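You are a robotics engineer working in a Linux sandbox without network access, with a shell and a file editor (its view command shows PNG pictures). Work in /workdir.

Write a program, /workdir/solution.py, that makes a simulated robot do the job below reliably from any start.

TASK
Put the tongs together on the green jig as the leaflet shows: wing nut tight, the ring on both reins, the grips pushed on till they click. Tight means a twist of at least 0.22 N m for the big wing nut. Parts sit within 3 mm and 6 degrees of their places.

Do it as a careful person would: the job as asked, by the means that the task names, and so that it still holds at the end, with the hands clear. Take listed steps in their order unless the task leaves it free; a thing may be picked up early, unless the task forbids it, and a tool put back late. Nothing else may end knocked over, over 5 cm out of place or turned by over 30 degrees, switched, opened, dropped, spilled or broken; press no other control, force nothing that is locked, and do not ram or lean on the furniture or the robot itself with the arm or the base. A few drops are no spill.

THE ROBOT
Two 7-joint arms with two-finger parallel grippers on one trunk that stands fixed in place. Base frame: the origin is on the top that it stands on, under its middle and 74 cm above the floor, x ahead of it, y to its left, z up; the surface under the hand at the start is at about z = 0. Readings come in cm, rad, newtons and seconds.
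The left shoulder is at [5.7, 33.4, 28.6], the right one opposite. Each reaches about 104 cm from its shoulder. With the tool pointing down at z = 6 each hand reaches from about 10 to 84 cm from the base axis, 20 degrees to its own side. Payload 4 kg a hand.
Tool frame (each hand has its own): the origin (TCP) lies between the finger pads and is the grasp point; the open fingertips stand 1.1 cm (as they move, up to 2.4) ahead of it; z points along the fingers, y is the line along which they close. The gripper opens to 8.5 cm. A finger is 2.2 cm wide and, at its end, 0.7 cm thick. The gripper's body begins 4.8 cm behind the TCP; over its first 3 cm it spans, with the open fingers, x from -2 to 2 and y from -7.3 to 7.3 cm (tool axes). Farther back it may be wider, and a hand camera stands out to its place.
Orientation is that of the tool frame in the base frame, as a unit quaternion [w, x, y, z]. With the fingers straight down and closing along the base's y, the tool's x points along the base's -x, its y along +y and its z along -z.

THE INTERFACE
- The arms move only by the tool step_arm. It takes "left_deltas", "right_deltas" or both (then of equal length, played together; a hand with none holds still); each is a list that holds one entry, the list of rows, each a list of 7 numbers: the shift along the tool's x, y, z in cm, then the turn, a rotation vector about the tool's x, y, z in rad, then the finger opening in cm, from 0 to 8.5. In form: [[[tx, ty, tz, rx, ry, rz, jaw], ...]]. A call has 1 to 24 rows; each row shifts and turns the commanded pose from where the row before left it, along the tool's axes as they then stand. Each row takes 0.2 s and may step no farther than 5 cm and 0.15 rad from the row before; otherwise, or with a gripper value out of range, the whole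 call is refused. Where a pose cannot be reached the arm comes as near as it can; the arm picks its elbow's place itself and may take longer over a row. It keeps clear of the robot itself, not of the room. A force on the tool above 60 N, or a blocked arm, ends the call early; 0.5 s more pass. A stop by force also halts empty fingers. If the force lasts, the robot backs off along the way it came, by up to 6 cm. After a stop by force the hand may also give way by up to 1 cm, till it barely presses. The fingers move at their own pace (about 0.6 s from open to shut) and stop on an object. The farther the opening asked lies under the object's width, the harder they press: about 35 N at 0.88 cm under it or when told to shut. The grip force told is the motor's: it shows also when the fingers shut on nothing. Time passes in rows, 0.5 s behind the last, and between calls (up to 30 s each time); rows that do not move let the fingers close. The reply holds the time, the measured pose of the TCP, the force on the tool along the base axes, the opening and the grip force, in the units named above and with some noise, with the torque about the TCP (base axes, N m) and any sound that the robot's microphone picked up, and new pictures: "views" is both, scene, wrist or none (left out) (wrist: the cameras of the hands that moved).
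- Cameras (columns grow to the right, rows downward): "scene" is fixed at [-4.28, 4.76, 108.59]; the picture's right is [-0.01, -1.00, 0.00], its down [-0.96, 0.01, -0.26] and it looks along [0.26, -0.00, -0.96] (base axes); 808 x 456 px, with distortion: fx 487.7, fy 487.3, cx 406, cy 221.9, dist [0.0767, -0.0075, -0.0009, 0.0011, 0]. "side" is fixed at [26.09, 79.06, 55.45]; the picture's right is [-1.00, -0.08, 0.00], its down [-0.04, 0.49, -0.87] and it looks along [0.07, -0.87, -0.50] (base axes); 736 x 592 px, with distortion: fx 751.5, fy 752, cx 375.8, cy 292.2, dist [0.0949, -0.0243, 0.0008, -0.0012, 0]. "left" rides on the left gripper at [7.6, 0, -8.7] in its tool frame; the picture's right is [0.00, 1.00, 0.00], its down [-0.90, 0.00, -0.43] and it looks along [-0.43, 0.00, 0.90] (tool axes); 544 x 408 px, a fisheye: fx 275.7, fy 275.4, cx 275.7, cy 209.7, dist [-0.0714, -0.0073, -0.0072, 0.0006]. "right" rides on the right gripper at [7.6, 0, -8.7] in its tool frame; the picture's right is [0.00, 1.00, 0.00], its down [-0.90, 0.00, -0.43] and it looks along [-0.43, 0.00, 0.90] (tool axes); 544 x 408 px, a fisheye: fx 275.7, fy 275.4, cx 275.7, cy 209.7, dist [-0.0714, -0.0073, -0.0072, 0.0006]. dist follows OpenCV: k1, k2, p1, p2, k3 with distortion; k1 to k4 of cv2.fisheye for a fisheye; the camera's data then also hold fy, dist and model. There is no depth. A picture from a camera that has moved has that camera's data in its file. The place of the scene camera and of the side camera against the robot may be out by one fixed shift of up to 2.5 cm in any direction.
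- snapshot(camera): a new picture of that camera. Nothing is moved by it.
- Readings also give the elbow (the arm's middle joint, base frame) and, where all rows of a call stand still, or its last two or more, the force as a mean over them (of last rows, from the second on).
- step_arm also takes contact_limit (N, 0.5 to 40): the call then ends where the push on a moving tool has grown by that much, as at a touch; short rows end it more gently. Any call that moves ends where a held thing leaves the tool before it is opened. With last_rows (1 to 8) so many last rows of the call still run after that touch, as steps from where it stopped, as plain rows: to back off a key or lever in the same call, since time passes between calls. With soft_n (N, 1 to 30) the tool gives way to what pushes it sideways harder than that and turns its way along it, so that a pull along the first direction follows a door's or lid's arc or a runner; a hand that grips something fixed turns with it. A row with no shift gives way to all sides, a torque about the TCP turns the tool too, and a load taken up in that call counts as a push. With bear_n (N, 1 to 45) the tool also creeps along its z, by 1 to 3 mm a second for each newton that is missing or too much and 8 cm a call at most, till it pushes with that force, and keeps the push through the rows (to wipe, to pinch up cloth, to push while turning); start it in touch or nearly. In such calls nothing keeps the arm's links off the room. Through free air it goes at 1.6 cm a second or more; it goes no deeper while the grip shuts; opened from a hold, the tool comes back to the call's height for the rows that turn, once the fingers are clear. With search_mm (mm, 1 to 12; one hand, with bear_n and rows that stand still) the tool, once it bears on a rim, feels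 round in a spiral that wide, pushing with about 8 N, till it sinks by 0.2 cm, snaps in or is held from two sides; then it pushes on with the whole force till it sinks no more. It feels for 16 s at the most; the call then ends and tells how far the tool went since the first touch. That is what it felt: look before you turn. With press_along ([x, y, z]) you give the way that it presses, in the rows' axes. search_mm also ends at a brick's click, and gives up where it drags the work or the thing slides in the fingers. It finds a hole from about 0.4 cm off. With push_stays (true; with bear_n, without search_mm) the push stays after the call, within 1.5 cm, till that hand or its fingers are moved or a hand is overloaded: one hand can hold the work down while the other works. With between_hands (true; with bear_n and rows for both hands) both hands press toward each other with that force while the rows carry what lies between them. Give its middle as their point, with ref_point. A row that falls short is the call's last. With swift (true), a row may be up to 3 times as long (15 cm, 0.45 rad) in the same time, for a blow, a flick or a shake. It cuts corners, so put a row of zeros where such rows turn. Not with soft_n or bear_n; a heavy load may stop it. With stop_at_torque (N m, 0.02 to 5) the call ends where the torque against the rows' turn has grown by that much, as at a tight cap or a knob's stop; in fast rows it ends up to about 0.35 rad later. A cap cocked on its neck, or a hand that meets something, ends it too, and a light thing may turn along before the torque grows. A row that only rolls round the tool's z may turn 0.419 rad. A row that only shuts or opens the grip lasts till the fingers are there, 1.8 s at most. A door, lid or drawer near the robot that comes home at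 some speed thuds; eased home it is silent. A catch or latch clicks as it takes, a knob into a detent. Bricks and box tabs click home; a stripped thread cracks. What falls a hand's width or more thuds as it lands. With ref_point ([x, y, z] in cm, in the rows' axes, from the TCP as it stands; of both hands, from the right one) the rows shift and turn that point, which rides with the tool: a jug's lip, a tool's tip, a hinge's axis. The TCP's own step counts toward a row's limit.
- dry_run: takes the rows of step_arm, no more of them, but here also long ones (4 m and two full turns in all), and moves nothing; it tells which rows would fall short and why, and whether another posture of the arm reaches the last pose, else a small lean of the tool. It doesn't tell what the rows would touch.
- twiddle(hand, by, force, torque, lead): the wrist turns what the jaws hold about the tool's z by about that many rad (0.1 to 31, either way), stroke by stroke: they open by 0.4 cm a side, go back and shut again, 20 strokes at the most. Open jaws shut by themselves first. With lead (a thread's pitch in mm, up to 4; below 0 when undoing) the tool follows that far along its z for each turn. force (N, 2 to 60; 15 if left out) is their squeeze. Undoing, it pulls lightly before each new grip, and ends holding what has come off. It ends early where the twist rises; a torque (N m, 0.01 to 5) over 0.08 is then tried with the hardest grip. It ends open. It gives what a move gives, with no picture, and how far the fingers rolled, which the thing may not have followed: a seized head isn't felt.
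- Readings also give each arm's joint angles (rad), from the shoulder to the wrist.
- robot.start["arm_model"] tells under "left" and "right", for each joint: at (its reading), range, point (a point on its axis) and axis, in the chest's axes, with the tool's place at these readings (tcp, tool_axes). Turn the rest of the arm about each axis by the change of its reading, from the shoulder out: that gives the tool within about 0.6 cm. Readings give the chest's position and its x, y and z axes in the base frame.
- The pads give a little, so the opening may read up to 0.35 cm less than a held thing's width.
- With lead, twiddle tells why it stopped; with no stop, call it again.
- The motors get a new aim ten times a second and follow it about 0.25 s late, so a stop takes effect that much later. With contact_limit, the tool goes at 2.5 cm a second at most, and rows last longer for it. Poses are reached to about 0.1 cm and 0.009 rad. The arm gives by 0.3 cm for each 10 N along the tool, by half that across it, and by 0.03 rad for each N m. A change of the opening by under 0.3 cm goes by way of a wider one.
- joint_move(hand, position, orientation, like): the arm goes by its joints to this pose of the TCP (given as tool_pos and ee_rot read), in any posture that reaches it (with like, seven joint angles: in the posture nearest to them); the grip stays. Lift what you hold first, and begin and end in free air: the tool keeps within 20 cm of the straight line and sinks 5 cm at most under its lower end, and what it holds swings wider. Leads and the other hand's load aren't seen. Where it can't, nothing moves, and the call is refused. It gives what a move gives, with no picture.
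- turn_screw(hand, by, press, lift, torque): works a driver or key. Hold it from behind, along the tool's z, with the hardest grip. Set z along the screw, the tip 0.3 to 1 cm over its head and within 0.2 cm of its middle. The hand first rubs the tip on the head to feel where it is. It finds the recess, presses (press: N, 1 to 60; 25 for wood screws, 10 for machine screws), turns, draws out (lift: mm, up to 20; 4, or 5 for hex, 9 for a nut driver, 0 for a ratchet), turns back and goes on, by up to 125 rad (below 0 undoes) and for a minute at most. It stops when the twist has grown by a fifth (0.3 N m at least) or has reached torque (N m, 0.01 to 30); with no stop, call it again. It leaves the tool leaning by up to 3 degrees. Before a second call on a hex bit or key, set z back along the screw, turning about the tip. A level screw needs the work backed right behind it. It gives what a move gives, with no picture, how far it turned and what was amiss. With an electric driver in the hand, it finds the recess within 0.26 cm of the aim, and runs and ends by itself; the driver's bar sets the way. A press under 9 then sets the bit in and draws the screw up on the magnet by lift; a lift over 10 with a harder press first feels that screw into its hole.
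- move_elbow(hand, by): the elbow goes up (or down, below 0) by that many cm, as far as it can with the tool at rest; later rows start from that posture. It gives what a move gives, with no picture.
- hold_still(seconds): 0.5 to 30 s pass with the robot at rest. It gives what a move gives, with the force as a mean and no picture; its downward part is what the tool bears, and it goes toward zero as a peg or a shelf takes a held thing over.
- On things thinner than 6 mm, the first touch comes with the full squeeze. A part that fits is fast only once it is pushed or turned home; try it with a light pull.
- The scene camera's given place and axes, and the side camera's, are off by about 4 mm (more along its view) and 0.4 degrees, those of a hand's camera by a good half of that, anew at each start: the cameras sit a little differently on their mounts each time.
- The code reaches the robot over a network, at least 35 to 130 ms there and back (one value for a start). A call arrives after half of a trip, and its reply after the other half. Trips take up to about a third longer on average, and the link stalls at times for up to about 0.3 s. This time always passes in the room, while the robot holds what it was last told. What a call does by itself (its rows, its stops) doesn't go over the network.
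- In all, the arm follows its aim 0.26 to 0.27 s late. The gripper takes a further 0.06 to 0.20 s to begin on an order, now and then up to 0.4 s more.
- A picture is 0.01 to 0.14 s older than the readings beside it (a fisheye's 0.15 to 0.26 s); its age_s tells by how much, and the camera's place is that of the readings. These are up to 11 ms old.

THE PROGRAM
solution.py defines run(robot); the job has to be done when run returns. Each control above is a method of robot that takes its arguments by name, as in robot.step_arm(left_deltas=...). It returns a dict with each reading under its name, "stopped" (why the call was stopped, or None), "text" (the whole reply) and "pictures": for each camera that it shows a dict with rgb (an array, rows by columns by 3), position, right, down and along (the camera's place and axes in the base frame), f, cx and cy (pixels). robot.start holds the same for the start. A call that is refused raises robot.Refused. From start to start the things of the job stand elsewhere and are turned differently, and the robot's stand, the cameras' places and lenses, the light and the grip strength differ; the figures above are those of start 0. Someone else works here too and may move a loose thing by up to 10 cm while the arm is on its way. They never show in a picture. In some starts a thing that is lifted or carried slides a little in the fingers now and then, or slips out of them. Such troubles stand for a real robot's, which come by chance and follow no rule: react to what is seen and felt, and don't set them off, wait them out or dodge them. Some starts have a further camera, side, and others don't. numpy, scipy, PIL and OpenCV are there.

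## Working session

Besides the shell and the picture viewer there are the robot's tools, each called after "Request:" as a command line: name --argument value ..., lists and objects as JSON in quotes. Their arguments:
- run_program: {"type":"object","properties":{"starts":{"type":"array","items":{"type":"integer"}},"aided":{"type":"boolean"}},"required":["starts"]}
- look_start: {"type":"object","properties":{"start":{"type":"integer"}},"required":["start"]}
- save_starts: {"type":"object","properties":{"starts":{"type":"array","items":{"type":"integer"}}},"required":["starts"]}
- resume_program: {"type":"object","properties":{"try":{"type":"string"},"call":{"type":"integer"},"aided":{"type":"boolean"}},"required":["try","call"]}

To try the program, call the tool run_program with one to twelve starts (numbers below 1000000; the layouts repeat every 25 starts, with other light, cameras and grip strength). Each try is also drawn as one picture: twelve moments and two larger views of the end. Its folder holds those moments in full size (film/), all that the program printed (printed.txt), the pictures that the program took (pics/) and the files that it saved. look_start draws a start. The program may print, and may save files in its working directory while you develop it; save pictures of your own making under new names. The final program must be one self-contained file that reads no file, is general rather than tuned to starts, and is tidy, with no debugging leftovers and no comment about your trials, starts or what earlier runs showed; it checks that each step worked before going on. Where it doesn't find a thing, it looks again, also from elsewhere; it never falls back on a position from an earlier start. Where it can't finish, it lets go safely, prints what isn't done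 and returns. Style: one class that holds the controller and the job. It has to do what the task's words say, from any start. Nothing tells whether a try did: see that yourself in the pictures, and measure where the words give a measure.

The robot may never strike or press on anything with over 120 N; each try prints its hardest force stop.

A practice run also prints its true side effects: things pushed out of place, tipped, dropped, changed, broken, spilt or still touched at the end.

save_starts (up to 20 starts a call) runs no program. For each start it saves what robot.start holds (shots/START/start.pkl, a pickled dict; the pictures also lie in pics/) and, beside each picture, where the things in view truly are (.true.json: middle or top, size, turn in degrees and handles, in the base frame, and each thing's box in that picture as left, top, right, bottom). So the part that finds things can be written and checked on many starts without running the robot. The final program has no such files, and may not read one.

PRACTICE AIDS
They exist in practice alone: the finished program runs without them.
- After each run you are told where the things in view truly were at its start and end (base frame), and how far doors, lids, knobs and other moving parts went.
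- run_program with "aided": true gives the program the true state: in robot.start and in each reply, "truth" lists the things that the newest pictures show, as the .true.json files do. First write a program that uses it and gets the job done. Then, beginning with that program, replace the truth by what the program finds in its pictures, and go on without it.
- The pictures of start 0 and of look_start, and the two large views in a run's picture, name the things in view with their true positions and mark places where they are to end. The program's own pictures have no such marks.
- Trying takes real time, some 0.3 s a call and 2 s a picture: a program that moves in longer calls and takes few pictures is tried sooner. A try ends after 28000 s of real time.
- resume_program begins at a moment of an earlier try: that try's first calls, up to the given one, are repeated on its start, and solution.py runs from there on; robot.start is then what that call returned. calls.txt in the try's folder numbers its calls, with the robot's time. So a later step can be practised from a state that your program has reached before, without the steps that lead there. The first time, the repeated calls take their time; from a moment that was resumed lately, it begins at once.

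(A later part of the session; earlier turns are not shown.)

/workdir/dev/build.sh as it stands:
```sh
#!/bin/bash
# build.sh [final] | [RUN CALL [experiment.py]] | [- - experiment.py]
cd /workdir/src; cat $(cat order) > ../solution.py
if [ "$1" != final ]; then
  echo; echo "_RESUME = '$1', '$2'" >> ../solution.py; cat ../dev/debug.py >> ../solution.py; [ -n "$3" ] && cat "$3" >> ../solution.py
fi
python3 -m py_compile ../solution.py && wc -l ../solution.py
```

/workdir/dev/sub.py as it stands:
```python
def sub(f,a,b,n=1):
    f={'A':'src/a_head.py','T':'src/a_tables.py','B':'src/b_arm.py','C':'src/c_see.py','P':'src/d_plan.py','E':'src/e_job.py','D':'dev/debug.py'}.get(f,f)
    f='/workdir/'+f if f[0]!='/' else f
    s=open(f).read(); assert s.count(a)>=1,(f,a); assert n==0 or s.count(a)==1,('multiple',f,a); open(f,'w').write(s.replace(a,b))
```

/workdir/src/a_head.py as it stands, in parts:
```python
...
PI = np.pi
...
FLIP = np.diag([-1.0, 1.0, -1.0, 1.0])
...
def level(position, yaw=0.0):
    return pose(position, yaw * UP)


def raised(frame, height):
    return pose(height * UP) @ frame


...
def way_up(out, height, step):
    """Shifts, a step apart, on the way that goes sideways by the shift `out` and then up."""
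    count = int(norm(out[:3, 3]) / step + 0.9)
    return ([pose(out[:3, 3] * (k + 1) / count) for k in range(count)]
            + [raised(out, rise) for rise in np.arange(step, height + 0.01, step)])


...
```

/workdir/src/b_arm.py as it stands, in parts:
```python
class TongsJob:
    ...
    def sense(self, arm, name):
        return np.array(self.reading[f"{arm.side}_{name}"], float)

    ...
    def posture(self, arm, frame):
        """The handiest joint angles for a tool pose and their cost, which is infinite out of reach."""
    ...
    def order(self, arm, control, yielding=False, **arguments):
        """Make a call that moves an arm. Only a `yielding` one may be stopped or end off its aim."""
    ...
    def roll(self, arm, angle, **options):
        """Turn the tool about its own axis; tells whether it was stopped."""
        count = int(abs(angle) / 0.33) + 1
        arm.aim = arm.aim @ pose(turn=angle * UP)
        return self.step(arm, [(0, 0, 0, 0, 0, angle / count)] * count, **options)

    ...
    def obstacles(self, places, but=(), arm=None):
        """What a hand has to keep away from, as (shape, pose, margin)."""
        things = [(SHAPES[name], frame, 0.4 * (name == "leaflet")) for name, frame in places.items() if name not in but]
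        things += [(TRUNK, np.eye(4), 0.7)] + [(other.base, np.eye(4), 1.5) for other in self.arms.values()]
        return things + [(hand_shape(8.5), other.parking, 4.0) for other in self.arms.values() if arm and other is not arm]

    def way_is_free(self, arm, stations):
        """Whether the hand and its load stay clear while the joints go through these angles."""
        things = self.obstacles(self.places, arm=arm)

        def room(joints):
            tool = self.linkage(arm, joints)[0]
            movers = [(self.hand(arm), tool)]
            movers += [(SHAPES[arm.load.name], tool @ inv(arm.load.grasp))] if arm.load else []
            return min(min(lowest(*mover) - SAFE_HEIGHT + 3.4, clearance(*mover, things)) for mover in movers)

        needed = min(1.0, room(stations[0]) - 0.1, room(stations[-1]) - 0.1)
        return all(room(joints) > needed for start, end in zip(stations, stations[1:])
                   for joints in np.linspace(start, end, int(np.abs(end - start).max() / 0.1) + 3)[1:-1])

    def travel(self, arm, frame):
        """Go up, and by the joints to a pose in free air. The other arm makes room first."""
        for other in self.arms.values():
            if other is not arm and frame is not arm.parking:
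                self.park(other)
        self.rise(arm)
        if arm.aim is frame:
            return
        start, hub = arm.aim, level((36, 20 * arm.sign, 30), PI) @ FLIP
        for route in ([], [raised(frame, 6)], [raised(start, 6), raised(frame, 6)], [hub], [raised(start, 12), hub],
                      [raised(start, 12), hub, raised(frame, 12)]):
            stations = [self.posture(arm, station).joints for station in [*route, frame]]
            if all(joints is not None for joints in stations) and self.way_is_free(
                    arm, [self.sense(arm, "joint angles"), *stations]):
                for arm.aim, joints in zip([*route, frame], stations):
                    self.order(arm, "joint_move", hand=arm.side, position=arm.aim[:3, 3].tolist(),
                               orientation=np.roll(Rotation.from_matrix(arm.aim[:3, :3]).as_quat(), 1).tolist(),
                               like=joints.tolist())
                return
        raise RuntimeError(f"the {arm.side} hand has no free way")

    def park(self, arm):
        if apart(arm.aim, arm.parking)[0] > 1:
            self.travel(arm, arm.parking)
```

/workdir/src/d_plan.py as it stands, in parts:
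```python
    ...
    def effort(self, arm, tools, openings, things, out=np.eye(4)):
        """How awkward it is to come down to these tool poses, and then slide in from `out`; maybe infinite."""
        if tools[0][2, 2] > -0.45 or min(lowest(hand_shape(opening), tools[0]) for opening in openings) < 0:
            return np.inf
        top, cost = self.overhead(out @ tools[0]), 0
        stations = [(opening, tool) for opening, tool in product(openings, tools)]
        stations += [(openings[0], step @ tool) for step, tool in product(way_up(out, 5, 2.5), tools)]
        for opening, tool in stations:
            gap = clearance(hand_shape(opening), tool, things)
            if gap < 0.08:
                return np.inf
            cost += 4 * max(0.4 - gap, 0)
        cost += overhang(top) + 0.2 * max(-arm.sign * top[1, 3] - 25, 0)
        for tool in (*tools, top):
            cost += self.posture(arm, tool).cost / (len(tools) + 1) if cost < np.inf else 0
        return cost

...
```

```bash
cd /workdir; cat dev/debug.py; cat dev/sub.py; cat dev/off.py; cat dev/nominal.py
```

```text
# ---- development add-on
import pickle as _pk, time as _tm, traceback as _tb, copy as _cp, shutil as _sh
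np.set_printoptions(precision=2, suppress=True, linewidth=200)
_LOG = open("log.txt", "w", buffering=1); _T0 = _tm.time(); _C0 = _tm.process_time()
def _log(*a): print(*a, file=_LOG)
def _show(T): return "[%.2f %.2f %.2f|%.1f %.1f %.1f]" % (*T[:3, 3], *Rotation.from_matrix(T[:3, :3]).as_euler("xyz", degrees=True))
_Base = TongsJob
_SKIP = ("robot", "reading", "arms", "depth", "surveyed", "fits", "skip")
class TongsJob(_Base):
    skip = set(); fits = []; n = 0; calls = 0; depth = 0; surveyed = False
    def rel(self, T): return _show(inv(self.places["jig"]) @ T) if "jig" in self.places else _show(T)
    def truths(self, name):
        key = name.split()[-1] if "washer" not in name else name
        return [t for t in self.reading.get("truth", []) if key in t["name"]]
    def truth(self, name):
        J = self.places.get("jig", np.eye(4))
        return " ".join("T%s y%.0f t%.0f" % (moved(inv(J), np.array(t["centre"], float)), t["yaw"] - np.degrees(np.arctan2(J[1, 0], J[0, 0])), t["tilt"]) for t in self.truths(name))
    def state(self):
        state = {k: v for k, v in vars(self).items() if k not in _SKIP}
        state["arms"] = {s: {k: (vars(v) if k == "load" and v else v) for k, v in vars(a).items() if k in ("aim", "jaw", "load", "way_out")} for s, a in self.arms.items()}
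        return state
    def order(self, arm, control, yielding=False, **a):
        want = arm.aim; self.calls += 1
        try: return super().order(arm, control, yielding, **a)
        finally:
            r = self.reading; t = self.tool(arm); rows = a.get(arm.side + "_deltas", [[]])[0]
            _log("   #%d %s %s%s" % (self.calls, arm.side[0], control[:4], len(rows) or ""), " ".join("%s=%.2g" % (k[:4], v) for k, v in a.items() if k in ("bear_n", "search_mm", "contact_limit", "stop_at_torque")),
                 self.rel(t @ FLIP), "e", (t - want)[:3, 3], "F", np.array(r[arm.side + "_force"]), "Tz", r[arm.side + "_ft_torque"][2], "w", r[arm.side + "_gripper_width"], "g%.0f" % r[arm.side + "_grip_force"],
                 ("held " + self.rel(self.held(arm))) if arm.load else "", (r["stopped"] or "").split("hand): ")[-1][:70], *["%s=%s" % (k, v) for k, v in r.items() if not k.startswith(("left", "right", "chest", "stopped")) and k not in ("text", "time", "pictures", "truth", "arm_model")])
    def develop(self, camera, picture):
        self.n += 1; self.calls += camera == "scene"
        _pk.dump(dict(cam=camera, pic={**picture, "rgb": cv2.imencode(".png", picture["rgb"])[1]}, reading={k: v for k, v in self.reading.items() if k != "pictures"}, state=self.state()), open("v%03d.pkl" % self.n, "wb"))
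        v = super().develop(camera, picture); v.n = self.n
        return v
    def fit(self, views, name, frame, *a, **k):
        f = super().fit(views, name, frame, *a, **k)
        self.fits.append(f)
        if not self.depth: _log("  fit v%d" % views[0].n, name, self.rel(f.pose), "d", _show(inv(frame) @ f.pose), "q%.2f s%.2f c%.2f seen%.2f" % (f.quality, f.support, f.contrast, f.seen), self.truth(name))
        return f
    def spot(self, view, name, *a):
        self.depth += 1
        try: f = super().spot(view, name, *a)
        finally: self.depth -= 1
        _log("  spot v%d" % view.n, name, "r%.0f" % a[1] if a[1:] else "", self.rel(f.pose), "q%.2f seen%.2f" % (f.quality, f.seen), self.truth(name))
        return f
    def check_hold(self, arm):
        g = arm.load.grasp; self.depth += 1; self.fits = []
        try: super().check_hold(arm)
        finally: self.depth -= 1
        t = self.tool(arm); T = [moved(inv(t), np.array(q["centre"], float)) for q in self.truths(arm.load.name)]; T = [(c, q["tilt"]) for c, q in zip(T, self.truths(arm.load.name)) if norm(c) < 9]
        _log("  HOLD v%d" % self.n, arm.load.name, _show(inv(arm.load.grasp) @ np.eye(4)), "SAME" if apart(g, arm.load.grasp)[0] < 1e-3 else "CHANGED " + _show(g @ inv(arm.load.grasp)), "q", np.array([f.quality for f in self.fits]), "T", *T[:1])
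    def calibrate(self, arm):
        super().calibrate(arm); _log(" CAL", arm.side, "jig", _show(self.places["jig"]), "mount", _show(self.mountings[arm.side]))
    def pick(self, plan):
        _log(" PICK", plan.load.name, plan.arm.side, "cost %.1f" % plan.cost, "open", plan.load.opening, "out", plan.load.out[:2, 3], "rough" * plan.load.rough, "grasp", _show(plan.load.grasp @ FLIP), "goal", self.rel(plan.goal)); super().pick(plan)
    def survey(self):
        if not self.surveyed: super().survey()
    def mount(self, name):
        if name in self.skip: self.skip = self.skip - {name}; self.mounted.add(name)
        else: super().mount(name)
    def keep_at_hand(self, name):
        if not self.mounted: super().keep_at_hand(name)
    def attempt(self, step, *a, **k):
        def logged(*a):
            _log("STEP", step.__name__, *a, "call", self.calls, "t %.0f real %.0f cpu %.0f" % (self.reading["time"], _tm.time() - _T0, _tm.process_time() - _C0))
            _pk.dump(self.state(), open("s%d.pkl" % self.calls, "wb"))
            try: return step(*a)
            except Exception as e:
                _log("SETBACK", repr(e)[:300]); raise
        return super().attempt(logged, *a, **k)
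    def recover(self):
        if _BUDGET[0] < 0: raise _Abort()
        try: super().recover()
        except Exception as e:
            _log("SETBACK in recover", repr(e)[:300]); raise
class _Abort(BaseException): pass
_BUDGET = [3]
_print = print
def print(*a, **k):
    _print(*a, **k)
    if not k and str(a[0]).startswith("Trying again") : _BUDGET[0] -= 0.4 if "no longer" in a[0] else 0 if "left the" in a[0] else 1
def _job(robot):
    import glob, os
    if robot.start["time"] > 0.5:
        d = "/workdir/runs/" + _RESUME[0]; now = robot.start; _sh.copy(d + "/start.pkl", "start.pkl")
        job = TongsJob(Record(start=_pk.load(open(d + "/start.pkl", "rb")))); job.robot, job.reading, job.surveyed = robot, now, True
        f = d + "/s%s.pkl" % _RESUME[1]
        state = _pk.load(open(f, "rb")) if os.path.exists(f) else _pk.load(open(d + "/v015.pkl", "rb"))["state"]
        for k, v in state.items():
            if k != "arms": setattr(job, k, v)
        for s, a in job.arms.items():
            for k, v in state["arms"][s].items(): setattr(a, k, Record(**v) if isinstance(v, dict) else v)
            if apart(a.aim, job.tool(a))[0] > 0.5: a.aim = job.tool(a)
        job.calls = int(_RESUME[1]); job.skip = set(job.mounted); job.mounted = set(job.mounted); job.strayed |= job.mounted | getattr(job, "fallen", set())
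        return job
    _pk.dump({k: v for k, v in robot.start.items() if k != "pictures"}, open("start.pkl", "wb"))
    return TongsJob(robot)
def run(robot):
    job = _job(robot)
    try: job.run()
    except _Abort: print("ABORTED")
    except Exception: _log(_tb.format_exc()); raise
    finally:
        _log("END t %.0f real %.0f cpu %.0f" % (job.reading["time"], _tm.time() - _T0, _tm.process_time() - _C0))
        if "jig" in job.places: _log("JIG", _show(job.places["jig"]))
def sub(f,a,b,n=1):
    f={'A':'src/a_head.py','T':'src/a_tables.py','B':'src/b_arm.py','C':'src/c_see.py','P':'src/d_plan.py','E':'src/e_job.py','D':'dev/debug.py'}.get(f,f)
    f='/workdir/'+f if f[0]!='/' else f
    s=open(f).read(); assert s.count(a)>=1,(f,a); assert n==0 or s.count(a)==1,('multiple',f,a); open(f,'w').write(s.replace(a,b))
import sys,pickle,json,time,types,importlib.util,numpy as np,cv2,os
sys.path.insert(0,'/workdir/dev'); from mont import mont
np.set_printoptions(precision=2,suppress=True,linewidth=170)
def load():
    src=''.join(open('/workdir/src/'+f).read() for f in open('/workdir/src/order').read().split())
    fn='/tmp/sol_%d.py'%os.getpid(); open(fn,'w').write(src); sp=importlib.util.spec_from_file_location('sol',fn); m=importlib.util.module_from_spec(sp); sys.modules['sol']=m; sp.loader.exec_module(m); return m
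S=load()
def job(start): return S.TongsJob(types.SimpleNamespace(start=start))
def shot(n): return pickle.load(open(f'/workdir/shots/{n}/start.pkl','rb'))
def truth(things):
    o={}; D=np.pi/180; halves=[]; grips=[]
    for t in things:
        c=np.array(t['centre'],float); y=t['yaw']*D; n=t['name']
        if 'bolt' in n: o['bolt']=S.level(c-[0,0,2.15],y)
        elif 'washer' in n: o[n]=S.level(c-[0,0,.11],0)
        elif 'nut' in n: o['wing nut']=S.level(c-[0,0,1.1],y)
        elif 'ring' in n: o['ring']=S.level(c,y)
        elif 'grip' in n: grips.append(S.level(c,y))
        elif 'rest' in n: o['rest']=S.level(c*[1,1,0],y)
        elif 'peg' in n or 'leaf' in n: o[n]=S.level(c*[1,1,0],y)
    for k,g in zip(('first grip','second grip'),grips): o[k]=g
    if 'rest' in o:
        o['lower half']=o['rest']@S.pose((-6.4,-2.2,2.58)); o['upper half']=o['rest']@S.pose((-6.4,2.2,2.58))
    return o
def shot_truth(n):
    th={}
    for c in ('scene','side','left','right'):
        for t in json.load(open(f'/workdir/shots/{n}/pics/000_{c}.true.json'))['things']: th[t['name'],tuple(t['centre'])]=t
    return truth(th.values())
def draw(view,items,zoom=None,size=(480,360),cover=()):
    im=view.rgb[:,:,::-1].astype(np.uint8).copy(); P=[]
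    for th,T in items:
        th=S.SHAPES[th] if isinstance(th,str) else th
        eye=view.camera[:3,3]; f=np.einsum("ijk,ik->ij",th.normals,S.moved(np.linalg.inv(T),eye)-th.points)>0; sh=(th.normals[:,0]*th.normals[:,1]).sum(1)<.5
        k=((f[:,0]!=f[:,1])|(f.all(1)&sh))
        if (th.colours!='').any(): k&=th.colours!=''
        p=S.moved(T,th.points[k]); p=p[~S.hidden(p,eye,[(th,T,-.04),*cover])]; uv=S.project(view,p); P.append(uv[S.in_picture(view,uv)])
    uv=np.vstack(P) if P else np.zeros((0,2))
    if zoom and len(uv):
        lo=uv.min(0)-zoom;hi=uv.max(0)+zoom;c=(lo+hi)/2;k=min(size[0]/(hi-lo)[0],size[1]/(hi-lo)[1],7)
        M=np.array([[k,0,size[0]/2-k*c[0]],[0,k,size[1]/2-k*c[1]]]); im=cv2.warpAffine(im,M,size,flags=cv2.INTER_CUBIC); uv=uv@M[:,:2].T+M[:,2]
    for p in uv: cv2.circle(im,tuple(np.round(p*8).astype(int).tolist()),8 if zoom else 3,(255,0,255),-1,cv2.LINE_AA,3)
    return im
PAL=dict(table=(90,140,170),green=(0,200,0),brown=(0,40,110),orange=(0,110,255),brass=(0,255,255),steel=(255,130,60),black=(0,0,0),paper=(255,255,255))
def classes(view):
    return np.clip(sum(view.shares[c][...,None]*np.array(v) for c,v in PAL.items())/sum(view.shares.values())[...,None],0,255).astype(np.uint8)
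def label(im,t): cv2.putText(im,t,(3,14),0,.45,(255,255,0),1); return im
def oldview(j,path,cam=None):
    d=pickle.load(open(path,'rb')); p=d['pic']; r=dict(d.get('last') or d['r']); j.reading=r
    if cam is None: cam=min(j.arms,key=lambda s:np.linalg.norm(np.array(r[s+'_tool_pos'])-p['position']))
    arm=j.arms[cam]; p={**p,'position':S.moved(j.tool(arm),S.CAMERA_PLACE)}
    return j.develop(cam,p)
def show(T): return np.r_[T[:3,3],S.turn_of(T)/S.DEGREE]
def start1():
    j=job(shot(1)); j.places=shot_truth(1); j.places['jig']=S.level((39.2,-1.2,0),-1.56); j.mountings=pickle.load(open('/tmp/m1.pkl','rb')) if os.path.exists('/tmp/m1.pkl') else {}
    if j.mountings: j.places['jig']=j.mountings.pop('jig')
    return j

def runview(run,n):
    """job + view n of a run folder"""
    import glob
    d=glob.glob(f'/workdir/runs/{run}*')[0]; j=job(pickle.load(open(d+'/start.pkl','rb'))); v=pickle.load(open(d+f'/v{n:03d}.pkl','rb'))
    j.reading=v['reading']; st=v['state']
    for k in st:
        if k!='arms': setattr(j,k,st[k])
    for s,a in st['arms'].items():
        for k,x in a.items(): setattr(j.arms[s],k,types.SimpleNamespace(**x) if isinstance(x,dict) else x)
    for a in j.arms.values():
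        if a.load and not hasattr(a.load,'rough'): a.load.rough=False
    p=dict(v['pic']); p['rgb']=cv2.imdecode(p['rgb'],1); j.mounted=set(j.mounted); j.strayed|=j.mounted
    w=j.develop(v['cam'],p); w.n=n
    if v['cam'] in j.arms: w.tool=j.tool(j.arms[v['cam']])
    return j,w
import sys; sys.path.insert(0,'/workdir/dev')
from off import *
from multiprocessing import Pool
cv2.setNumThreads(1)
L=pickle.load(open('/workdir/dev/layouts.pkl','rb'))
def one(n):
    j=job(shot(n)); j.places=dict(L[n]); out=[]; t=time.time()
    for a in j.arms.values(): a.aim=a.parking
    for name in ("wing nut", "ring", "first grip", "second grip"):
        if j.plan(name,j.foreseen(name),enough=20) is None:
            p=j.plan_detour(name,j.places); out.append('ASIDE:'+name+('' if p else ' FAIL'))
            if p: j.places[name]=p.goal
    for name in S.PARTS:
        p=j.plan(name,j.places)
        if not p:
            q=j.plan_detour(name,j.places); out.append('DETOUR'+('' if q else ' FAIL'))
            if q: j.places[name]=q.goal; p=j.plan(name,j.places)
        out.append('%s:%s%.1f'%(name.split()[0][:3],p.arm.side[0],p.cost) if p else name+' FAIL'); j.places[name]=p.goal if p else j.seats(name)[0]; j.mounted.add(name)
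    print(n,' '.join(out),'%.0fs'%(time.time()-t),flush=True)
if __name__=='__main__':
    with Pool(2) as p: p.map(one,range(15),1)
```

```bash
cd /workdir; export PYTHONPATH=dev:$PYTHONPATH; python3 - <<'EOF'
from sub import sub
s=open('src/b_arm.py').read()
a=s.index('        if arm.aim is frame:\n            return\n        start, hub'); b=s.index('    def park(self, arm):')
new='''        hub = level((36, 20 * arm.sign, 30), PI) @ FLIP
        for before, detour, after in ((0, 0, 0), (0, 0, 6), (6, 0, 6), (0, 1, 0), (12, 1, 0), (12, 1, 12)):
            route = ([raised(arm.aim, before)] * (before > 0) + [hub] * detour
                     + [raised(frame, after)] * (after > 0) + [frame])
            if arm.aim is frame or (self.way_is_free(arm, route) and all(self.swing(arm, stop) for stop in route)):
                return
        raise RuntimeError(f"the {arm.side} hand has no free way")

'''
s=s[:a]+new+s[b:]
open('src/b_arm.py','w').write(s)
sub('B','''    def way_is_free(self, arm, stations):
        """Whether the hand and its load stay clear while the joints go through these angles."""
        things = self.obstacles(self.places, arm=arm)
''','''    def way_is_free(self, arm, route):
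        """Whether the hand and its load stay clear while the joints take them through these poses."""
        things = [(thing, frame, margin / 2) for thing, frame, margin in self.obstacles(self.places, arm=arm)]
        stations = [self.sense(arm, "joint angles")] + [self.posture(arm, stop).joints for stop in route]
        if any(joints is None for joints in stations):
            return False
''')
sub('B','''    def travel(self, arm, frame):
''','''    def swing(self, arm, frame):
        """Go by the joints to a pose; tells whether the robot knew a way."""
        before, arm.aim = arm.aim, frame
        try:
            self.order(arm, "joint_move", hand=arm.side, position=frame[:3, 3].tolist(),
                       orientation=np.roll(Rotation.from_matrix(frame[:3, :3]).as_quat(), 1).tolist(),
                       like=self.posture(arm, frame).joints.tolist())
        except self.robot.Refused:
            arm.aim = before
        return arm.aim is frame

    def travel(self, arm, frame):
''')
sub('P','''        stations += [(openings[0], step @ tool) for step, tool in product(way_up(out, 5, 2.5), tools)]
''','''        stations += [(openings[0], step @ tool) for step, tool in product(way_up(out, 5, 2.5), tools)]
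        stations.append((openings[0], top))
''')
EOF
dev/build.sh; timeout 500 python3 dev/nominal.py
```

```text
1468 ../solution.py
1 ASIDE:wing nut bol:r1.0 low:r1.4 bra:l1.4 upp:r2.3 ste:l1.3 win:r3.2 rin:r1.3 fir:r1.8 sec:r1.1 17s
0 ASIDE:wing nut bol:r1.1 low:r1.1 bra:l1.4 upp:r2.1 ste:l0.9 win:r1.1 rin:r3.4 fir:r1.2 sec:r1.5 31s
2 bol:l1.1 low:r1.1 bra:l1.4 upp:r2.1 ste:l1.4 win:r3.1 rin:r2.6 fir:r4.9 sec:r1.3 18s
3 ASIDE:wing nut bol:r1.1 low:r2.1 bra:r1.8 upp:r2.3 ste:r0.8 win:r1.5 rin:l2.3 fir:r3.2 sec:l1.8 17s
5 bol:l4.5 low:r1.3 bra:l1.5 upp:r2.3 ste:l1.1 win:r1.9 rin:l1.4 fir:r1.2 sec:r1.1 19s
4 ASIDE:wing nut bol:l3.0 low:r1.4 bra:l1.1 upp:r2.1 ste:r0.9 win:r1.6 rin:r1.8 fir:r4.8 sec:r1.5 33s
6 bol:l1.2 low:r1.2 bra:r1.2 upp:r2.1 ste:r0.8 win:r1.1 rin:l1.7 fir:r3.2 sec:r1.3 13s
8 bol:r0.7 low:r1.2 bra:l1.7 upp:r2.2 ste:r0.9 win:r1.9 rin:r2.0 fir:r4.1 sec:r1.2 17s
9 bol:r0.7 low:r1.3 bra:l1.3 upp:r2.2 ste:l1.2 win:r1.2 rin:r1.4 fir:r4.6 sec:r1.2 20s
7 ASIDE:wing nut bol:r1.9 low:r6.1 bra:l1.2 upp:r2.2 ste:r1.2 win:r1.8 rin:r1.4 fir:r4.1 sec:r1.3 49s
10 bol:l1.2 low:r1.0 bra:l1.2 upp:r2.0 ste:l0.9 win:l1.8 rin:r1.8 fir:r1.2 sec:r1.1 8s
11 bol:r1.0 low:r1.2 bra:l1.2 upp:r2.2 ste:l0.8 win:l1.5 rin:l5.6 fir:r1.6 sec:r1.2 12s
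13 ASIDE:wing nut bol:l1.6 low:r1.1 bra:r1.2 upp:r2.1 ste:r0.8 win:r1.8 rin:r1.2 fir:r5.6 sec:r1.6 36s
12 ASIDE:wing nut bol:r1.3 low:r1.4 bra:l1.5 upp:r2.3 ste:l1.0 win:r1.7 rin:r1.5 fir:r1.6 sec:r1.2 51s
14 ASIDE:ring bol:l1.3 low:r1.2 bra:r1.2 upp:r2.2 ste:r0.9 win:r1.6 rin:r1.1 fir:r4.5 sec:r1.3 23s
```

Request:
run_program --starts '[0,1,2,4,7,9]' --aided true

```text
start 0: the program ran to its end; ended at 891 s after 308 calls; force stops 0; side effects: none; picture: runs/040_start0/film.png
truly, at the start (base frame, cm): pivot bolt middle [21.8, 18.9, 2.2], turned 43.0 degrees; grooved tong half middle [22.2, -5.1, 2.6], turned -137.0 degrees; brass washer middle [37.5, 28.8, 2.3], turned -124.0 degrees; grooved tong half middle [27.8, -5.1, 2.6], turned 106.0 degrees; steel washer middle [34.2, 23.8, 2.3], turned -124.0 degrees; rein ring middle [45.3, -10.0, 1.0], turned 1.0 degrees; big wing nut middle [12.7, 2.2, 1.1], turned 168.0 degrees; wooden grip middle [34.7, -40.9, 1.1], turned -112.0 degrees; wooden grip middle [52.6, -37.4, 1.1], turned -122.0 degrees; leaflet middle [61.1, -8.6, 13.3], turned -88.0 degrees; tong rest middle [25.0, -3.5, 1.1], turned -90.0 degrees; peg board middle [35.9, 26.3, 1.4], turned -124.0 degrees
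truly, at the end (base frame, cm): pivot bolt middle [39.5, 4.0, 5.5], turned -4.0 degrees; grooved tong half middle [38.9, -4.1, 5.1], turned -43.0 degrees; brass washer middle [39.5, 4.1, 5.0], turned -125.0 degrees; grooved tong half middle [40.1, -4.1, 5.1], turned 138.0 degrees; steel washer middle [39.5, 4.1, 6.2], turned -123.0 degrees; rein ring middle [39.5, -13.3, 4.9], turned 90.0 degrees; big wing nut middle [39.5, 4.0, 7.4], turned -123.0 degrees; wooden grip middle [37.2, -20.0, 5.1], turned -6.0 degrees; wooden grip middle [41.8, -20.0, 5.1], turned -16.0 degrees; peg board middle [35.9, 26.3, 1.4], turned -124.0 degrees
The tongs are put together.

start 1: the program ran to its end; ended at 1033 s after 335 calls; force stops 0; side effects: none; picture: runs/040_start1/film.png
truly, at the start (base frame, cm): pivot bolt middle [40.5, 17.0, 2.2], turned 108.0 degrees; grooved tong half middle [18.6, -9.3, 2.6], turned -119.0 degrees; brass washer middle [36.8, 31.2, 2.3], turned -112.0 degrees; grooved tong half middle [23.9, -7.6, 2.6], turned 124.0 degrees; steel washer middle [34.5, 25.6, 2.3], turned -112.0 degrees; rein ring middle [49.2, 9.3, 1.0], turned -179.0 degrees; big wing nut middle [36.5, -20.7, 1.1], turned 66.0 degrees; wooden grip middle [27.4, -47.6, 1.1], turned -78.0 degrees; wooden grip middle [39.6, -38.2, 1.1], turned -103.0 degrees; leaflet middle [67.2, -13.1, 13.3], turned -93.0 degrees; peg board middle [35.6, 28.4, 1.4], turned -112.0 degrees; tong rest middle [20.8, -6.9, 1.1], turned -72.0 degrees
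truly, at the end (base frame, cm): pivot bolt middle [39.5, -1.0, 5.5], turned 86.0 degrees; grooved tong half middle [38.9, -9.1, 5.1], turned -46.0 degrees; brass washer middle [39.5, -1.0, 5.0], turned -113.0 degrees; grooved tong half middle [40.1, -9.2, 5.1], turned 134.0 degrees; steel washer middle [39.5, -1.0, 6.2], turned -94.0 degrees; rein ring middle [39.5, -18.2, 4.9], turned -90.0 degrees; big wing nut middle [39.5, -1.0, 7.4], turned -2.0 degrees; wooden grip middle [41.8, -25.1, 5.1], turned -3.0 degrees; wooden grip middle [37.1, -25.0, 5.1], turned -177.0 degrees; peg board middle [35.6, 28.4, 1.4], turned -112.0 degrees
Trying again: the wing nut is no longer where it was.
Trying again: the ring has left the fingers.
Trying again: the ring does not sit in its place.
The tongs are put together.

start 2: the program ran to its end; ended at 796 s after 286 calls; force stops 0; side effects: none; picture: runs/040_start2/film.png
truly, at the start (base frame, cm): pivot bolt middle [37.2, 20.6, 2.2], turned 15.0 degrees; grooved tong half middle [16.8, 6.5, 2.6], turned -155.0 degrees; brass washer middle [35.1, 33.2, 2.3], turned -116.0 degrees; grooved tong half middle [22.1, 4.7, 2.6], turned 87.0 degrees; steel washer middle [32.5, 27.8, 2.3], turned -116.0 degrees; rein ring middle [37.7, 13.6, 1.0], turned -170.0 degrees; big wing nut middle [34.9, -22.1, 1.1], turned -93.0 degrees; wooden grip middle [17.1, -38.4, 1.1], turned -60.0 degrees; wooden grip middle [40.1, -34.1, 1.1], turned -76.0 degrees; peg board middle [33.8, 30.5, 1.4], turned -116.0 degrees; leaflet middle [62.0, -1.1, 13.3], turned -98.0 degrees; tong rest middle [20.0, 7.2, 1.1], turned -109.0 degrees
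truly, at the end (base frame, cm): pivot bolt middle [34.5, 4.0, 5.5], turned -4.0 degrees; grooved tong half middle [33.9, -4.1, 5.1], turned -46.0 degrees; brass washer middle [34.5, 4.0, 5.0], turned -116.0 degrees; grooved tong half middle [35.1, -4.2, 5.1], turned 133.0 degrees; steel washer middle [34.5, 4.0, 6.2], turned -115.0 degrees; rein ring middle [34.6, -13.1, 4.9], turned -90.0 degrees; big wing nut middle [34.5, 4.0, 7.4], turned 76.0 degrees; wooden grip middle [32.2, -20.0, 5.1], turned -20.0 degrees; wooden grip middle [36.9, -20.1, 5.1], turned -177.0 degrees; peg board middle [33.8, 30.5, 1.4], turned -116.0 degrees
The tongs are put together.

start 4: the program ran to its end; ended at 889 s after 306 calls; force stops 0; side effects: none; picture: runs/040_start4/film.png
truly, at the start (base frame, cm): pivot bolt middle [25.7, 31.7, 2.2], turned -155.0 degrees; grooved tong half middle [19.0, -12.8, 2.6], turned -128.0 degrees; brass washer middle [34.5, 21.5, 2.3], turned -120.0 degrees; grooved tong half middle [24.5, -11.9, 2.6], turned 115.0 degrees; steel washer middle [31.5, 16.3, 2.3], turned -120.0 degrees; rein ring middle [16.6, 12.8, 1.0], turned 109.0 degrees; big wing nut middle [34.3, -27.4, 1.1], turned -148.0 degrees; wooden grip middle [20.2, -46.0, 1.1], turned -115.0 degrees; wooden grip middle [36.8, -46.5, 1.1], turned -96.0 degrees; peg board middle [33.0, 18.9, 1.4], turned -120.0 degrees; leaflet middle [62.3, -8.5, 13.3], turned -105.0 degrees; tong rest middle [21.5, -10.7, 1.1], turned -81.0 degrees
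truly, at the end (base frame, cm): pivot bolt middle [34.5, -1.0, 5.5], turned 177.0 degrees; grooved tong half middle [34.0, -9.1, 5.1], turned -43.0 degrees; brass washer middle [34.5, -1.0, 5.0], turned -61.0 degrees; grooved tong half middle [35.1, -9.1, 5.1], turned 137.0 degrees; steel washer middle [34.5, -1.0, 6.2], turned -121.0 degrees; rein ring middle [34.5, -18.0, 4.9], turned 90.0 degrees; big wing nut middle [34.5, -1.0, 7.4], turned -122.0 degrees; wooden grip middle [32.3, -25.0, 5.1], turned -11.0 degrees; wooden grip middle [36.9, -25.0, 5.1], turned -3.0 degrees; peg board middle [33.0, 18.9, 1.4], turned -120.0 degrees
The tongs are put together.

start 7: the program ran to its end; ended at 1109 s after 372 calls; force stops 0; side effects: none; picture: runs/040_start7/film.png
truly, at the start (base frame, cm): pivot bolt middle [24.5, 26.3, 2.2], turned 164.0 degrees; grooved tong half middle [15.5, -5.3, 2.6], turned -131.0 degrees; brass washer middle [45.3, 20.2, 2.3], turned -109.0 degrees; grooved tong half middle [21.0, -4.8, 2.6], turned 111.0 degrees; steel washer middle [43.3, 14.5, 2.3], turned -109.0 degrees; rein ring middle [25.6, 15.3, 1.0], turned 47.0 degrees; big wing nut middle [25.1, -34.5, 1.1], turned 82.0 degrees; wooden grip middle [17.2, -45.1, 1.1], turned -55.0 degrees; wooden grip middle [35.8, -37.9, 1.1], turned -58.0 degrees; peg board middle [44.3, 17.4, 1.4], turned -109.0 degrees; leaflet middle [50.2, -12.2, 13.3], turned -90.0 degrees; tong rest middle [18.1, -3.4, 1.1], turned -84.0 degrees
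truly, at the end (base frame, cm): pivot bolt middle [34.5, -1.0, 5.5], turned 86.0 degrees; grooved tong half middle [33.9, -9.1, 5.1], turned -44.0 degrees; brass washer middle [34.5, -1.0, 5.0], turned -48.0 degrees; grooved tong half middle [35.1, -9.2, 5.1], turned 136.0 degrees; steel washer middle [34.5, -1.0, 6.2], turned -108.0 degrees; rein ring middle [34.5, -18.1, 4.9], turned 90.0 degrees; big wing nut middle [34.5, -1.0, 7.4], turned -108.0 degrees; wooden grip middle [32.1, -25.0, 5.1], turned -175.0 degrees; wooden grip middle [36.8, -25.1, 5.1], turned -177.0 degrees; peg board middle [44.3, 17.4, 1.4], turned -109.0 degrees; leaflet middle [50.2, -12.2, 13.3], turned -90.0 degrees
Trying again: the bolt has left the fingers.
Trying again: the second grip has left the fingers.
The tongs are put together.

start 9: the program ran to its end; ended at 797 s after 283 calls; force stops 0; side effects: none; picture: runs/040_start9/film.png
truly, at the start (base frame, cm): pivot bolt middle [44.7, 6.8, 2.2], turned 1.0 degrees; grooved tong half middle [12.9, 1.7, 2.6], turned -128.0 degrees; brass washer middle [37.4, 33.1, 2.3], turned -58.0 degrees; grooved tong half middle [18.4, 2.5, 2.6], turned 114.0 degrees; steel washer middle [40.6, 27.9, 2.3], turned -58.0 degrees; rein ring middle [28.7, 17.4, 1.0], turned -33.0 degrees; big wing nut middle [44.2, -11.9, 1.1], turned 45.0 degrees; wooden grip middle [24.3, -36.6, 1.1], turned -120.0 degrees; wooden grip middle [38.2, -29.2, 1.1], turned -82.0 degrees; leaflet middle [60.9, -1.3, 13.3], turned -88.0 degrees; peg board middle [39.0, 30.5, 1.4], turned -58.0 degrees
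truly, at the end (base frame, cm): pivot bolt middle [34.5, 4.0, 5.5], turned -4.0 degrees; grooved tong half middle [33.9, -4.2, 5.1], turned -46.0 degrees; brass washer middle [34.5, 3.9, 5.0], turned -58.0 degrees; grooved tong half middle [35.0, -4.2, 5.1], turned 132.0 degrees; steel washer middle [34.5, 4.0, 6.2], turned -60.0 degrees; rein ring middle [34.4, -13.1, 4.9], turned -90.0 degrees; big wing nut middle [34.5, 4.0, 7.4], turned -2.0 degrees; wooden grip middle [32.1, -20.1, 5.1], turned -4.0 degrees; wooden grip middle [36.7, -20.1, 5.1], turned -4.0 degrees; peg board middle [39.0, 30.5, 1.4], turned -58.0 degrees
The tongs are put together.
```

```bash
cd /workdir; awk '/STEP mount ring/{f=1} f' runs/040_start0/log.txt | cut -c1-210 | grep -v "^  spot" | head -60
```

```text
STEP mount ring call 243 t 694 real 1008 cpu 137
   #244 r join  [13.89 5.79 12.36|0.2 0.0 90.2] e [-0.02  0.03 -0.02] F [0.4 0.7 0.3] Tz -0.03 w 3.0 g0  
   #245 r step2  [13.89 5.79 12.35|0.2 0.0 90.2] e [-0.02  0.03 -0.03] F [ 0.2 -0.8  0.2] Tz 0.0 w 8.52 g0  
  fit v50 ring [13.94 5.79 0.97|0.0 0.0 90.7] d [-0.02 -0.02 0.00|0.0 0.0 -0.1] q0.79 s0.78 c0.82 seen0.72 T[13.98  5.77  1.  ] y91 t0
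  fit v50 leaflet [12.11 21.96 0.00|0.0 0.0 2.1] d [0.05 -0.02 0.00|0.0 0.0 0.0] q0.85 s0.91 c0.70 seen0.33 T[12.54 21.57 13.3 ] y2 t0
 PICK ring right cost 3.4 open 8.1 out [-0. -0.]  grasp [0.00 0.00 1.57|0.0 0.0 -0.0] goal [17.10 -0.00 5.05|0.0 0.0 180.0]
   #246 r join  [13.98 5.79 12.37|0.1 -0.0 90.6] e [ 0.   -0.04 -0.01] F [ 0.4  0.  -0.9] Tz 0.01 w 8.52 g0  
   #247 r step16 cont=6 [13.87 5.75 4.47|0.1 0.1 90.6] e [-0.04  0.07 -0.07] F [-0.3  0.2  0.2] Tz 0.06 w 8.13 g0  
   #248 r step2  [13.87 5.74 4.47|0.1 -0.0 90.6] e [-0.05  0.07 -0.07] F [-0.3  0.8  0.2] Tz -0.02 w 8.13 g0  
  fit v51 ring [13.89 5.81 0.97|0.0 0.0 91.0] d [0.02 0.05 0.00|0.0 0.0 0.4] q0.86 s0.86 c0.84 seen0.40 T[13.98  5.77  1.  ] y91 t0
  fit v51 ring [13.88 5.81 0.97|0.0 0.0 91.0] d [-0.18 0.06 0.00|0.0 0.0 0.3] q0.85 s0.86 c0.84 seen0.40 T[13.98  5.77  1.  ] y91 t0
  fit v51 ring [13.89 5.81 0.97|0.0 0.0 91.0] d [0.22 0.06 0.00|0.0 0.0 0.3] q0.85 s0.86 c0.84 seen0.40 T[13.98  5.77  1.  ] y91 t0
   #249 r step1  [13.87 5.75 4.48|0.1 -0.0 91.2] e [-0.06  0.02 -0.06] F [-0.7  0.9  0.1] Tz -0.01 w 8.13 g0  
   #250 r step6 cont=5 [13.93 5.79 2.41|0.1 0.1 91.2] e [-0.02 -0.04 -0.13] F [0.1 0.2 0.5] Tz -0.02 w 8.13 g0  
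   #251 r step2  [13.91 5.85 2.54|0.3 -0.0 91.2] e [ 0.04 -0.02 -0.  ] F [-0.2 -0.6  2.4] Tz -0.03 w 6.63 g35  
   #252 r step4  [13.82 5.79 3.94|0.1 -0.0 91.2] e [-0.02  0.07 -0.1 ] F [-0.8  0.3 -0.3] Tz 0.01 w 6.63 g35 held [13.82 5.75 2.37|0.1 -0.0 91.2] 
   #253 r step6  [13.98 5.91 12.61|0.2 0.1 91.2] e [ 0.1  -0.09  0.09] F [ 0.6  0.1 -0.8] Tz 0.0 w 6.63 g35 held [13.97 5.87 11.04|0.2 0.1 91.2] 
   #254 r step2  [13.97 5.89 12.57|0.1 0.1 91.2] e [ 0.08 -0.08  0.05] F [ 0.  -0.2 -0.6] Tz 0.01 w 6.63 g35 held [13.97 5.85 11.00|0.1 0.1 91.2] 
  HOLD v52 ring [0.04 -0.00 1.57|180.0 0.0 180.0] SAME q [0.75] T (array([ 0.02, -0.01,  1.57]), 0)
   #255 r join  [25.65 0.03 12.54|-0.1 0.2 -179.8] e [0.03 0.   0.02] F [ 0.6  0.9 -0.6] Tz 0.01 w 6.63 g34 held [25.70 0.03 10.97|-0.1 0.2 -179.8] 
   #256 r step12 cont=6 [25.59 -0.06 6.53|-0.1 0.2 -179.7] e [-0.05  0.06 -0.09] F [ 0.  -0.6 -0.7] Tz 0.02 w 6.63 g35 held [25.64 -0.05 4.96|-0.1 0.2 -179.7] 
   #257 r step2  [25.59 -0.05 6.56|-0.1 0.2 -179.8] e [-0.04  0.06 -0.06] F [-0.5  0.3 -0.9] Tz -0.01 w 6.63 g35 held [25.64 -0.04 4.99|-0.1 0.2 -179.8] 
  HOLD v53 ring [-0.07 0.01 1.72|180.0 -0.2 179.9] CHANGED [0.12 0.01 -0.15|-0.0 0.2 0.1] q [ 0.66  0.63  0.63  0.63  0.62  0.62  0.44  0.62  0.48 -0.08  0.62  0.66  0.67] T (array([ 0.09, -0.05,  1.56]), 0)
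   #258 r step1  [25.83 -0.04 6.77|-0.1 -0.2 -179.8] e [-0.05 -0.05 -0.  ] F [ 0.5  0.5 -0.4] Tz 0.0 w 6.63 g35 held [25.75 -0.05 5.05|-0.1 -0.1 -179.8] 
   #259 r step22 cont=8 [21.50 -0.07 6.75|-0.1 -0.2 -179.8] e [-0.07 -0.02 -0.02] F [ 1.   0.4 -0.9] Tz 0.02 w 6.63 g35 held [21.42 -0.07 5.03|-0.1 -0.1 -179.8] 
   #260 r step22 cont=8 [17.21 -0.01 6.74|-0.1 -0.2 -179.8] e [-0.02 -0.03 -0.03] F [ 0.1 -0.6 -1.5] Tz -0.02 w 6.63 g35 held [17.13 -0.01 5.02|-0.1 -0.1 -179.8] 
   #261 r step2  [17.18 0.00 6.84|-0.1 -0.2 -179.8] e [-0.01 -0.    0.07] F [-0.7  0.3  0.6] Tz 0.0 w 7.31 g0  
   #262 r step4  [17.20 -0.12 12.46|-0.1 -0.2 -179.8] e [-0.13 -0.02  0.07] F [-0.1  0.1 -0.1] Tz -0.01 w 7.31 g0  
   #263 r step2  [17.20 -0.13 12.44|-0.1 -0.2 -179.8] e [-0.14 -0.02  0.05] F [ 0.9 -0.2 -0.1] Tz -0.01 w 8.53 g0  
  fit v54 ring [17.27 0.01 4.94|-0.3 -0.8 179.9] d [-0.17 -0.01 -0.11|-0.3 -0.8 -0.1] q0.65 s0.71 c0.51 seen0.76 T[17.29 -0.02  4.9 ] y180 t0
   #264 r join  [17.14 0.00 15.02|0.0 0.0 89.9] e [ 0.   -0.04 -0.03] F [-0.8  0.  -0.5] Tz -0.03 w 8.53 g0  
   #265 r step2  [17.13 0.00 15.01|0.0 0.0 89.9] e [ 0.   -0.03 -0.04] F [0.1 0.2 0. ] Tz -0.01 w 8.53 g0  
  fit v55 ring [17.23 0.03 4.96|1.2 -0.1 -180.0] d [-0.13 -0.03 -0.09|1.2 -0.1 0.0] q0.82 s0.91 c0.59 seen0.88 T[17.29 -0.02  4.9 ] y180 t0
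STEP mount first grip call 265 t 776 real 1108 cpu 147
   #266 r join  [41.27 13.08 12.43|0.1 -0.1 135.4] e [-0.01 -0.01  0.05] F [ 0.4  0.1 -0.9] Tz 0.03 w 8.53 g0  
   #267 r step2  [41.26 13.08 12.44|0.1 -0.1 135.4] e [-0.01 -0.    0.06] F [-0.1  0.1 -0.4] Tz 0.01 w 8.53 g0  
  fit v56 first grip [41.39 13.15 1.10|0.0 0.0 -31.8] d [0.08 0.12 0.00|0.0 0.0 0.1] q0.88 s0.86 c0.94 seen0.87 T[44.91 -4.74  1.1 ] y-22 t90 T[41.36 13.15  1.1 ] y-32 t90
  fit v56 leaflet [12.15 21.85 0.00|0.0 0.0 1.9] d [0.04 -0.11 0.00|0.0 0.0 -0.2] q0.76 s0.70 c0.88 seen0.15 T[12.54 21.57 13.3 ] y2 t0
 PICK first grip right cost 0.5 open 3.7 out [-0. -0.]  grasp [0.00 0.00 1.62|0.0 0.0 180.0] goal [24.08 2.32 5.08|0.0 0.0 0.0]
   #268 r join  [41.43 13.16 12.40|0.3 -0.2 148.1] e [ 0.01 -0.04  0.02] F [-1.  -0.3  0. ] Tz 0.02 w 8.53 g0  
   #269 r step14 cont=6 [41.34 13.08 5.64|0.1 -0.2 148.1] e [-0.07  0.05 -0.01] F [-1.   0.5 -0.5] Tz -0.02 w 3.74 g0  
   #270 r step2  [41.35 13.09 5.64|0.1 -0.2 148.1] e [-0.06  0.04 -0.01] F [ 0.  -0.7  0.9] Tz 0.0 w 3.74 g0  
  fit v57 first grip [41.36 13.13 1.10|0.0 0.0 -31.8] d [-0.01 -0.03 0.00|0.0 0.0 -0.0] q0.85 s0.85 c0.85 seen0.85 T[44.91 -4.74  1.1 ] y-22 t90 T[41.36 13.15  1.1 ] y-32 t90
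  fit v57 first grip [41.36 13.13 1.10|0.0 0.0 -31.8] d [0.19 -0.03 0.00|0.0 0.0 -0.0] q0.85 s0.85 c0.85 seen0.85 T[44.91 -4.74  1.1 ] y-22 t90 T[41.36 13.15  1.1 ] y-32 t90
  fit v57 first grip [41.36 13.13 1.10|0.0 0.0 -31.8] d [-0.21 -0.03 0.00|0.0 0.0 -0.0] q0.85 s0.85 c0.85 seen0.85 T[44.91 -4.74  1.1 ] y-22 t90 T[41.36 13.15  1.1 ] y-32 t90
   #271 r step1  [41.35 13.09 5.64|0.1 -0.2 148.1] e [-0.04  0.01 -0.01] F [-0.3 -0.1  0.5] Tz -0.03 w 3.74 g0  
   #272 r step9 cont=5 [41.38 13.09 2.59|0.3 -0.2 148.1] e [-0.04 -0.02 -0.13] F [-0.5  1.   0.2] Tz 0.01 w 3.74 g0  
   #273 r step2  [41.39 13.11 2.62|0.1 -0.2 148.1] e [-0.02 -0.03 -0.1 ] F [0.6 0.5 0.3] Tz -0.02 w 2.21 g35  
   #274 r step3  [41.47 13.15 4.18|0.3 -0.2 148.1] e [ 0.02 -0.11 -0.04] F [-0.1  1.  -1. ] Tz -0.03 w 2.21 g35 held [41.43 13.16 2.66|-0.3 0.2 -31.9] 
   #275 r step6  [41.36 12.93 12.62|0.1 -0.2 148.1] e [-0.2  0.   0. ] F [-0.3  0.8 -0.5] Tz 0.0 w 2.21 g35 held [41.32 12.95 11.10|-0.1 0.2 -31.9] 
   #276 r step2  [41.34 12.93 12.57|0.1 -0.2 148.1] e [-0.2   0.02 -0.05] F [-0.5 -0.2 -0.1] Tz 0.01 w 2.21 g34 held [41.30 12.95 11.05|-0.1 0.2 -31.9] 
  HOLD v58 first grip [-0.04 -0.00 1.52|180.0 0.0 0.0] SAME q [0.83] T (array([-0.07,  0.02,  1.57]), 90)
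   #277 r join  [29.15 2.27 12.63|-0.2 0.2 179.8] e [-0.05 -0.03  0.01] F [-0.2  0.   0.4] Tz 0.02 w 2.21 g35 held [29.12 2.28 11.11|0.2 -0.2 -0.2] 
   #278 r step13 cont=6 [29.04 2.25 6.59|-0.2 0.2 179.7] e [-0.07  0.08 -0.01] F [ 0.  -0.3 -0.9] Tz 0.01 w 2.21 g34 held [29.01 2.26 5.07|0.2 -0.2 -0.3] 
   #279 r step2  [29.04 2.27 6.60|-0.2 0.1 179.7] e [-0.05  0.08 -0.  ] F [-0.1  0.1 -0.1] Tz 0.0 w 2.21 g35 held [29.00 2.28 5.08|0.2 -0.1 -0.3] 
  HOLD v59 first grip [-0.04 0.00 1.52|180.0 0.0 0.0] SAME q [0.78] T (array([-0.05, -0.03,  1.5 ]), 90)
   #280 r step1  [29.04 2.27 6.60|-0.2 0.1 179.7] e [-0.05  0.08 -0.  ] F [-0.2 -0.5  0.1] Tz 0.01 w 2.21 g35 held [29.00 2.28 5.08|0.2 -0.1 -0.3] 
   #281 r step14 cont=14 [26.41 2.35 6.56|-0.3 -0.0 179.7] e [ 0.03 -0.04 -0.04] F [ 0.9 -2.   2.9] Tz -0.02 w 2.21 g35 held [26.37 2.36 5.04|0.3 0.0 -0.3] 
   #282 r step14 cont=14 [24.02 2.34 6.63|-0.2 0.3 179.7] e [ 0.02 -0.4   0.03] F [-0.2 -6.8  2.3] Tz 0.07 w 2.21 g35 held [23.99 2.35 5.11|0.2 -0.3 -0.3]  heard=snap
   #283 r step2  [24.03 2.34 6.62|-0.2 0.2 179.8] e [ 0.02 -0.41  0.02] F [-0.7  0.7 -0.2] Tz 0.01 w 2.92 g0  
```

View /workdir/runs/040_start0/film.png

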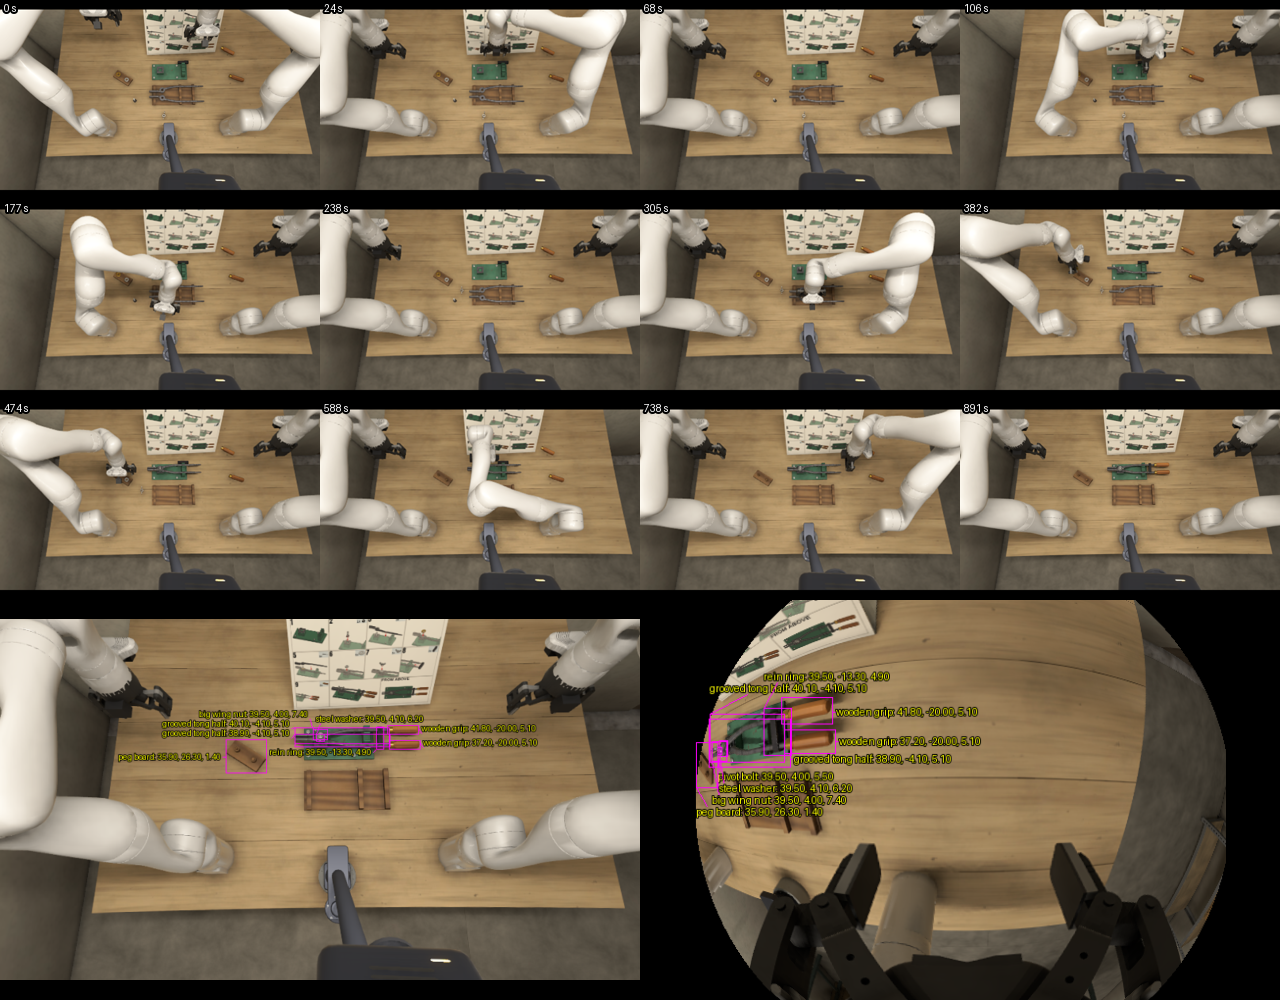

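```bash
cd /workdir; ls -lat pics | head -5; ls pics | wc -l; ls pics | grep -i -E "leaf|lf|rect" ; ls runs | head -20; du -sh runs; df -h /workdir | tail -1
```

```text
total 1340
-rw-r--r-- 1 agent agent 1362210 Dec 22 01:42 m.png
drwxr-xr-x 2 agent agent    4096 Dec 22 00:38 .
drwxr-xr-x 9 agent agent    4096 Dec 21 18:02 ..
1
003_start0
004_start1
005_start1
006_start1
007_start1
008_start1
009_start1
010_start1
011_start1
012_start1
013_start1
014_start1
015_start1
016_start1
017_start1
018_start1
019_start1
021_start1
022_start1
023_start1
1.5G	runs
/dev/vda        252G  3.1G   79G   4% /
```

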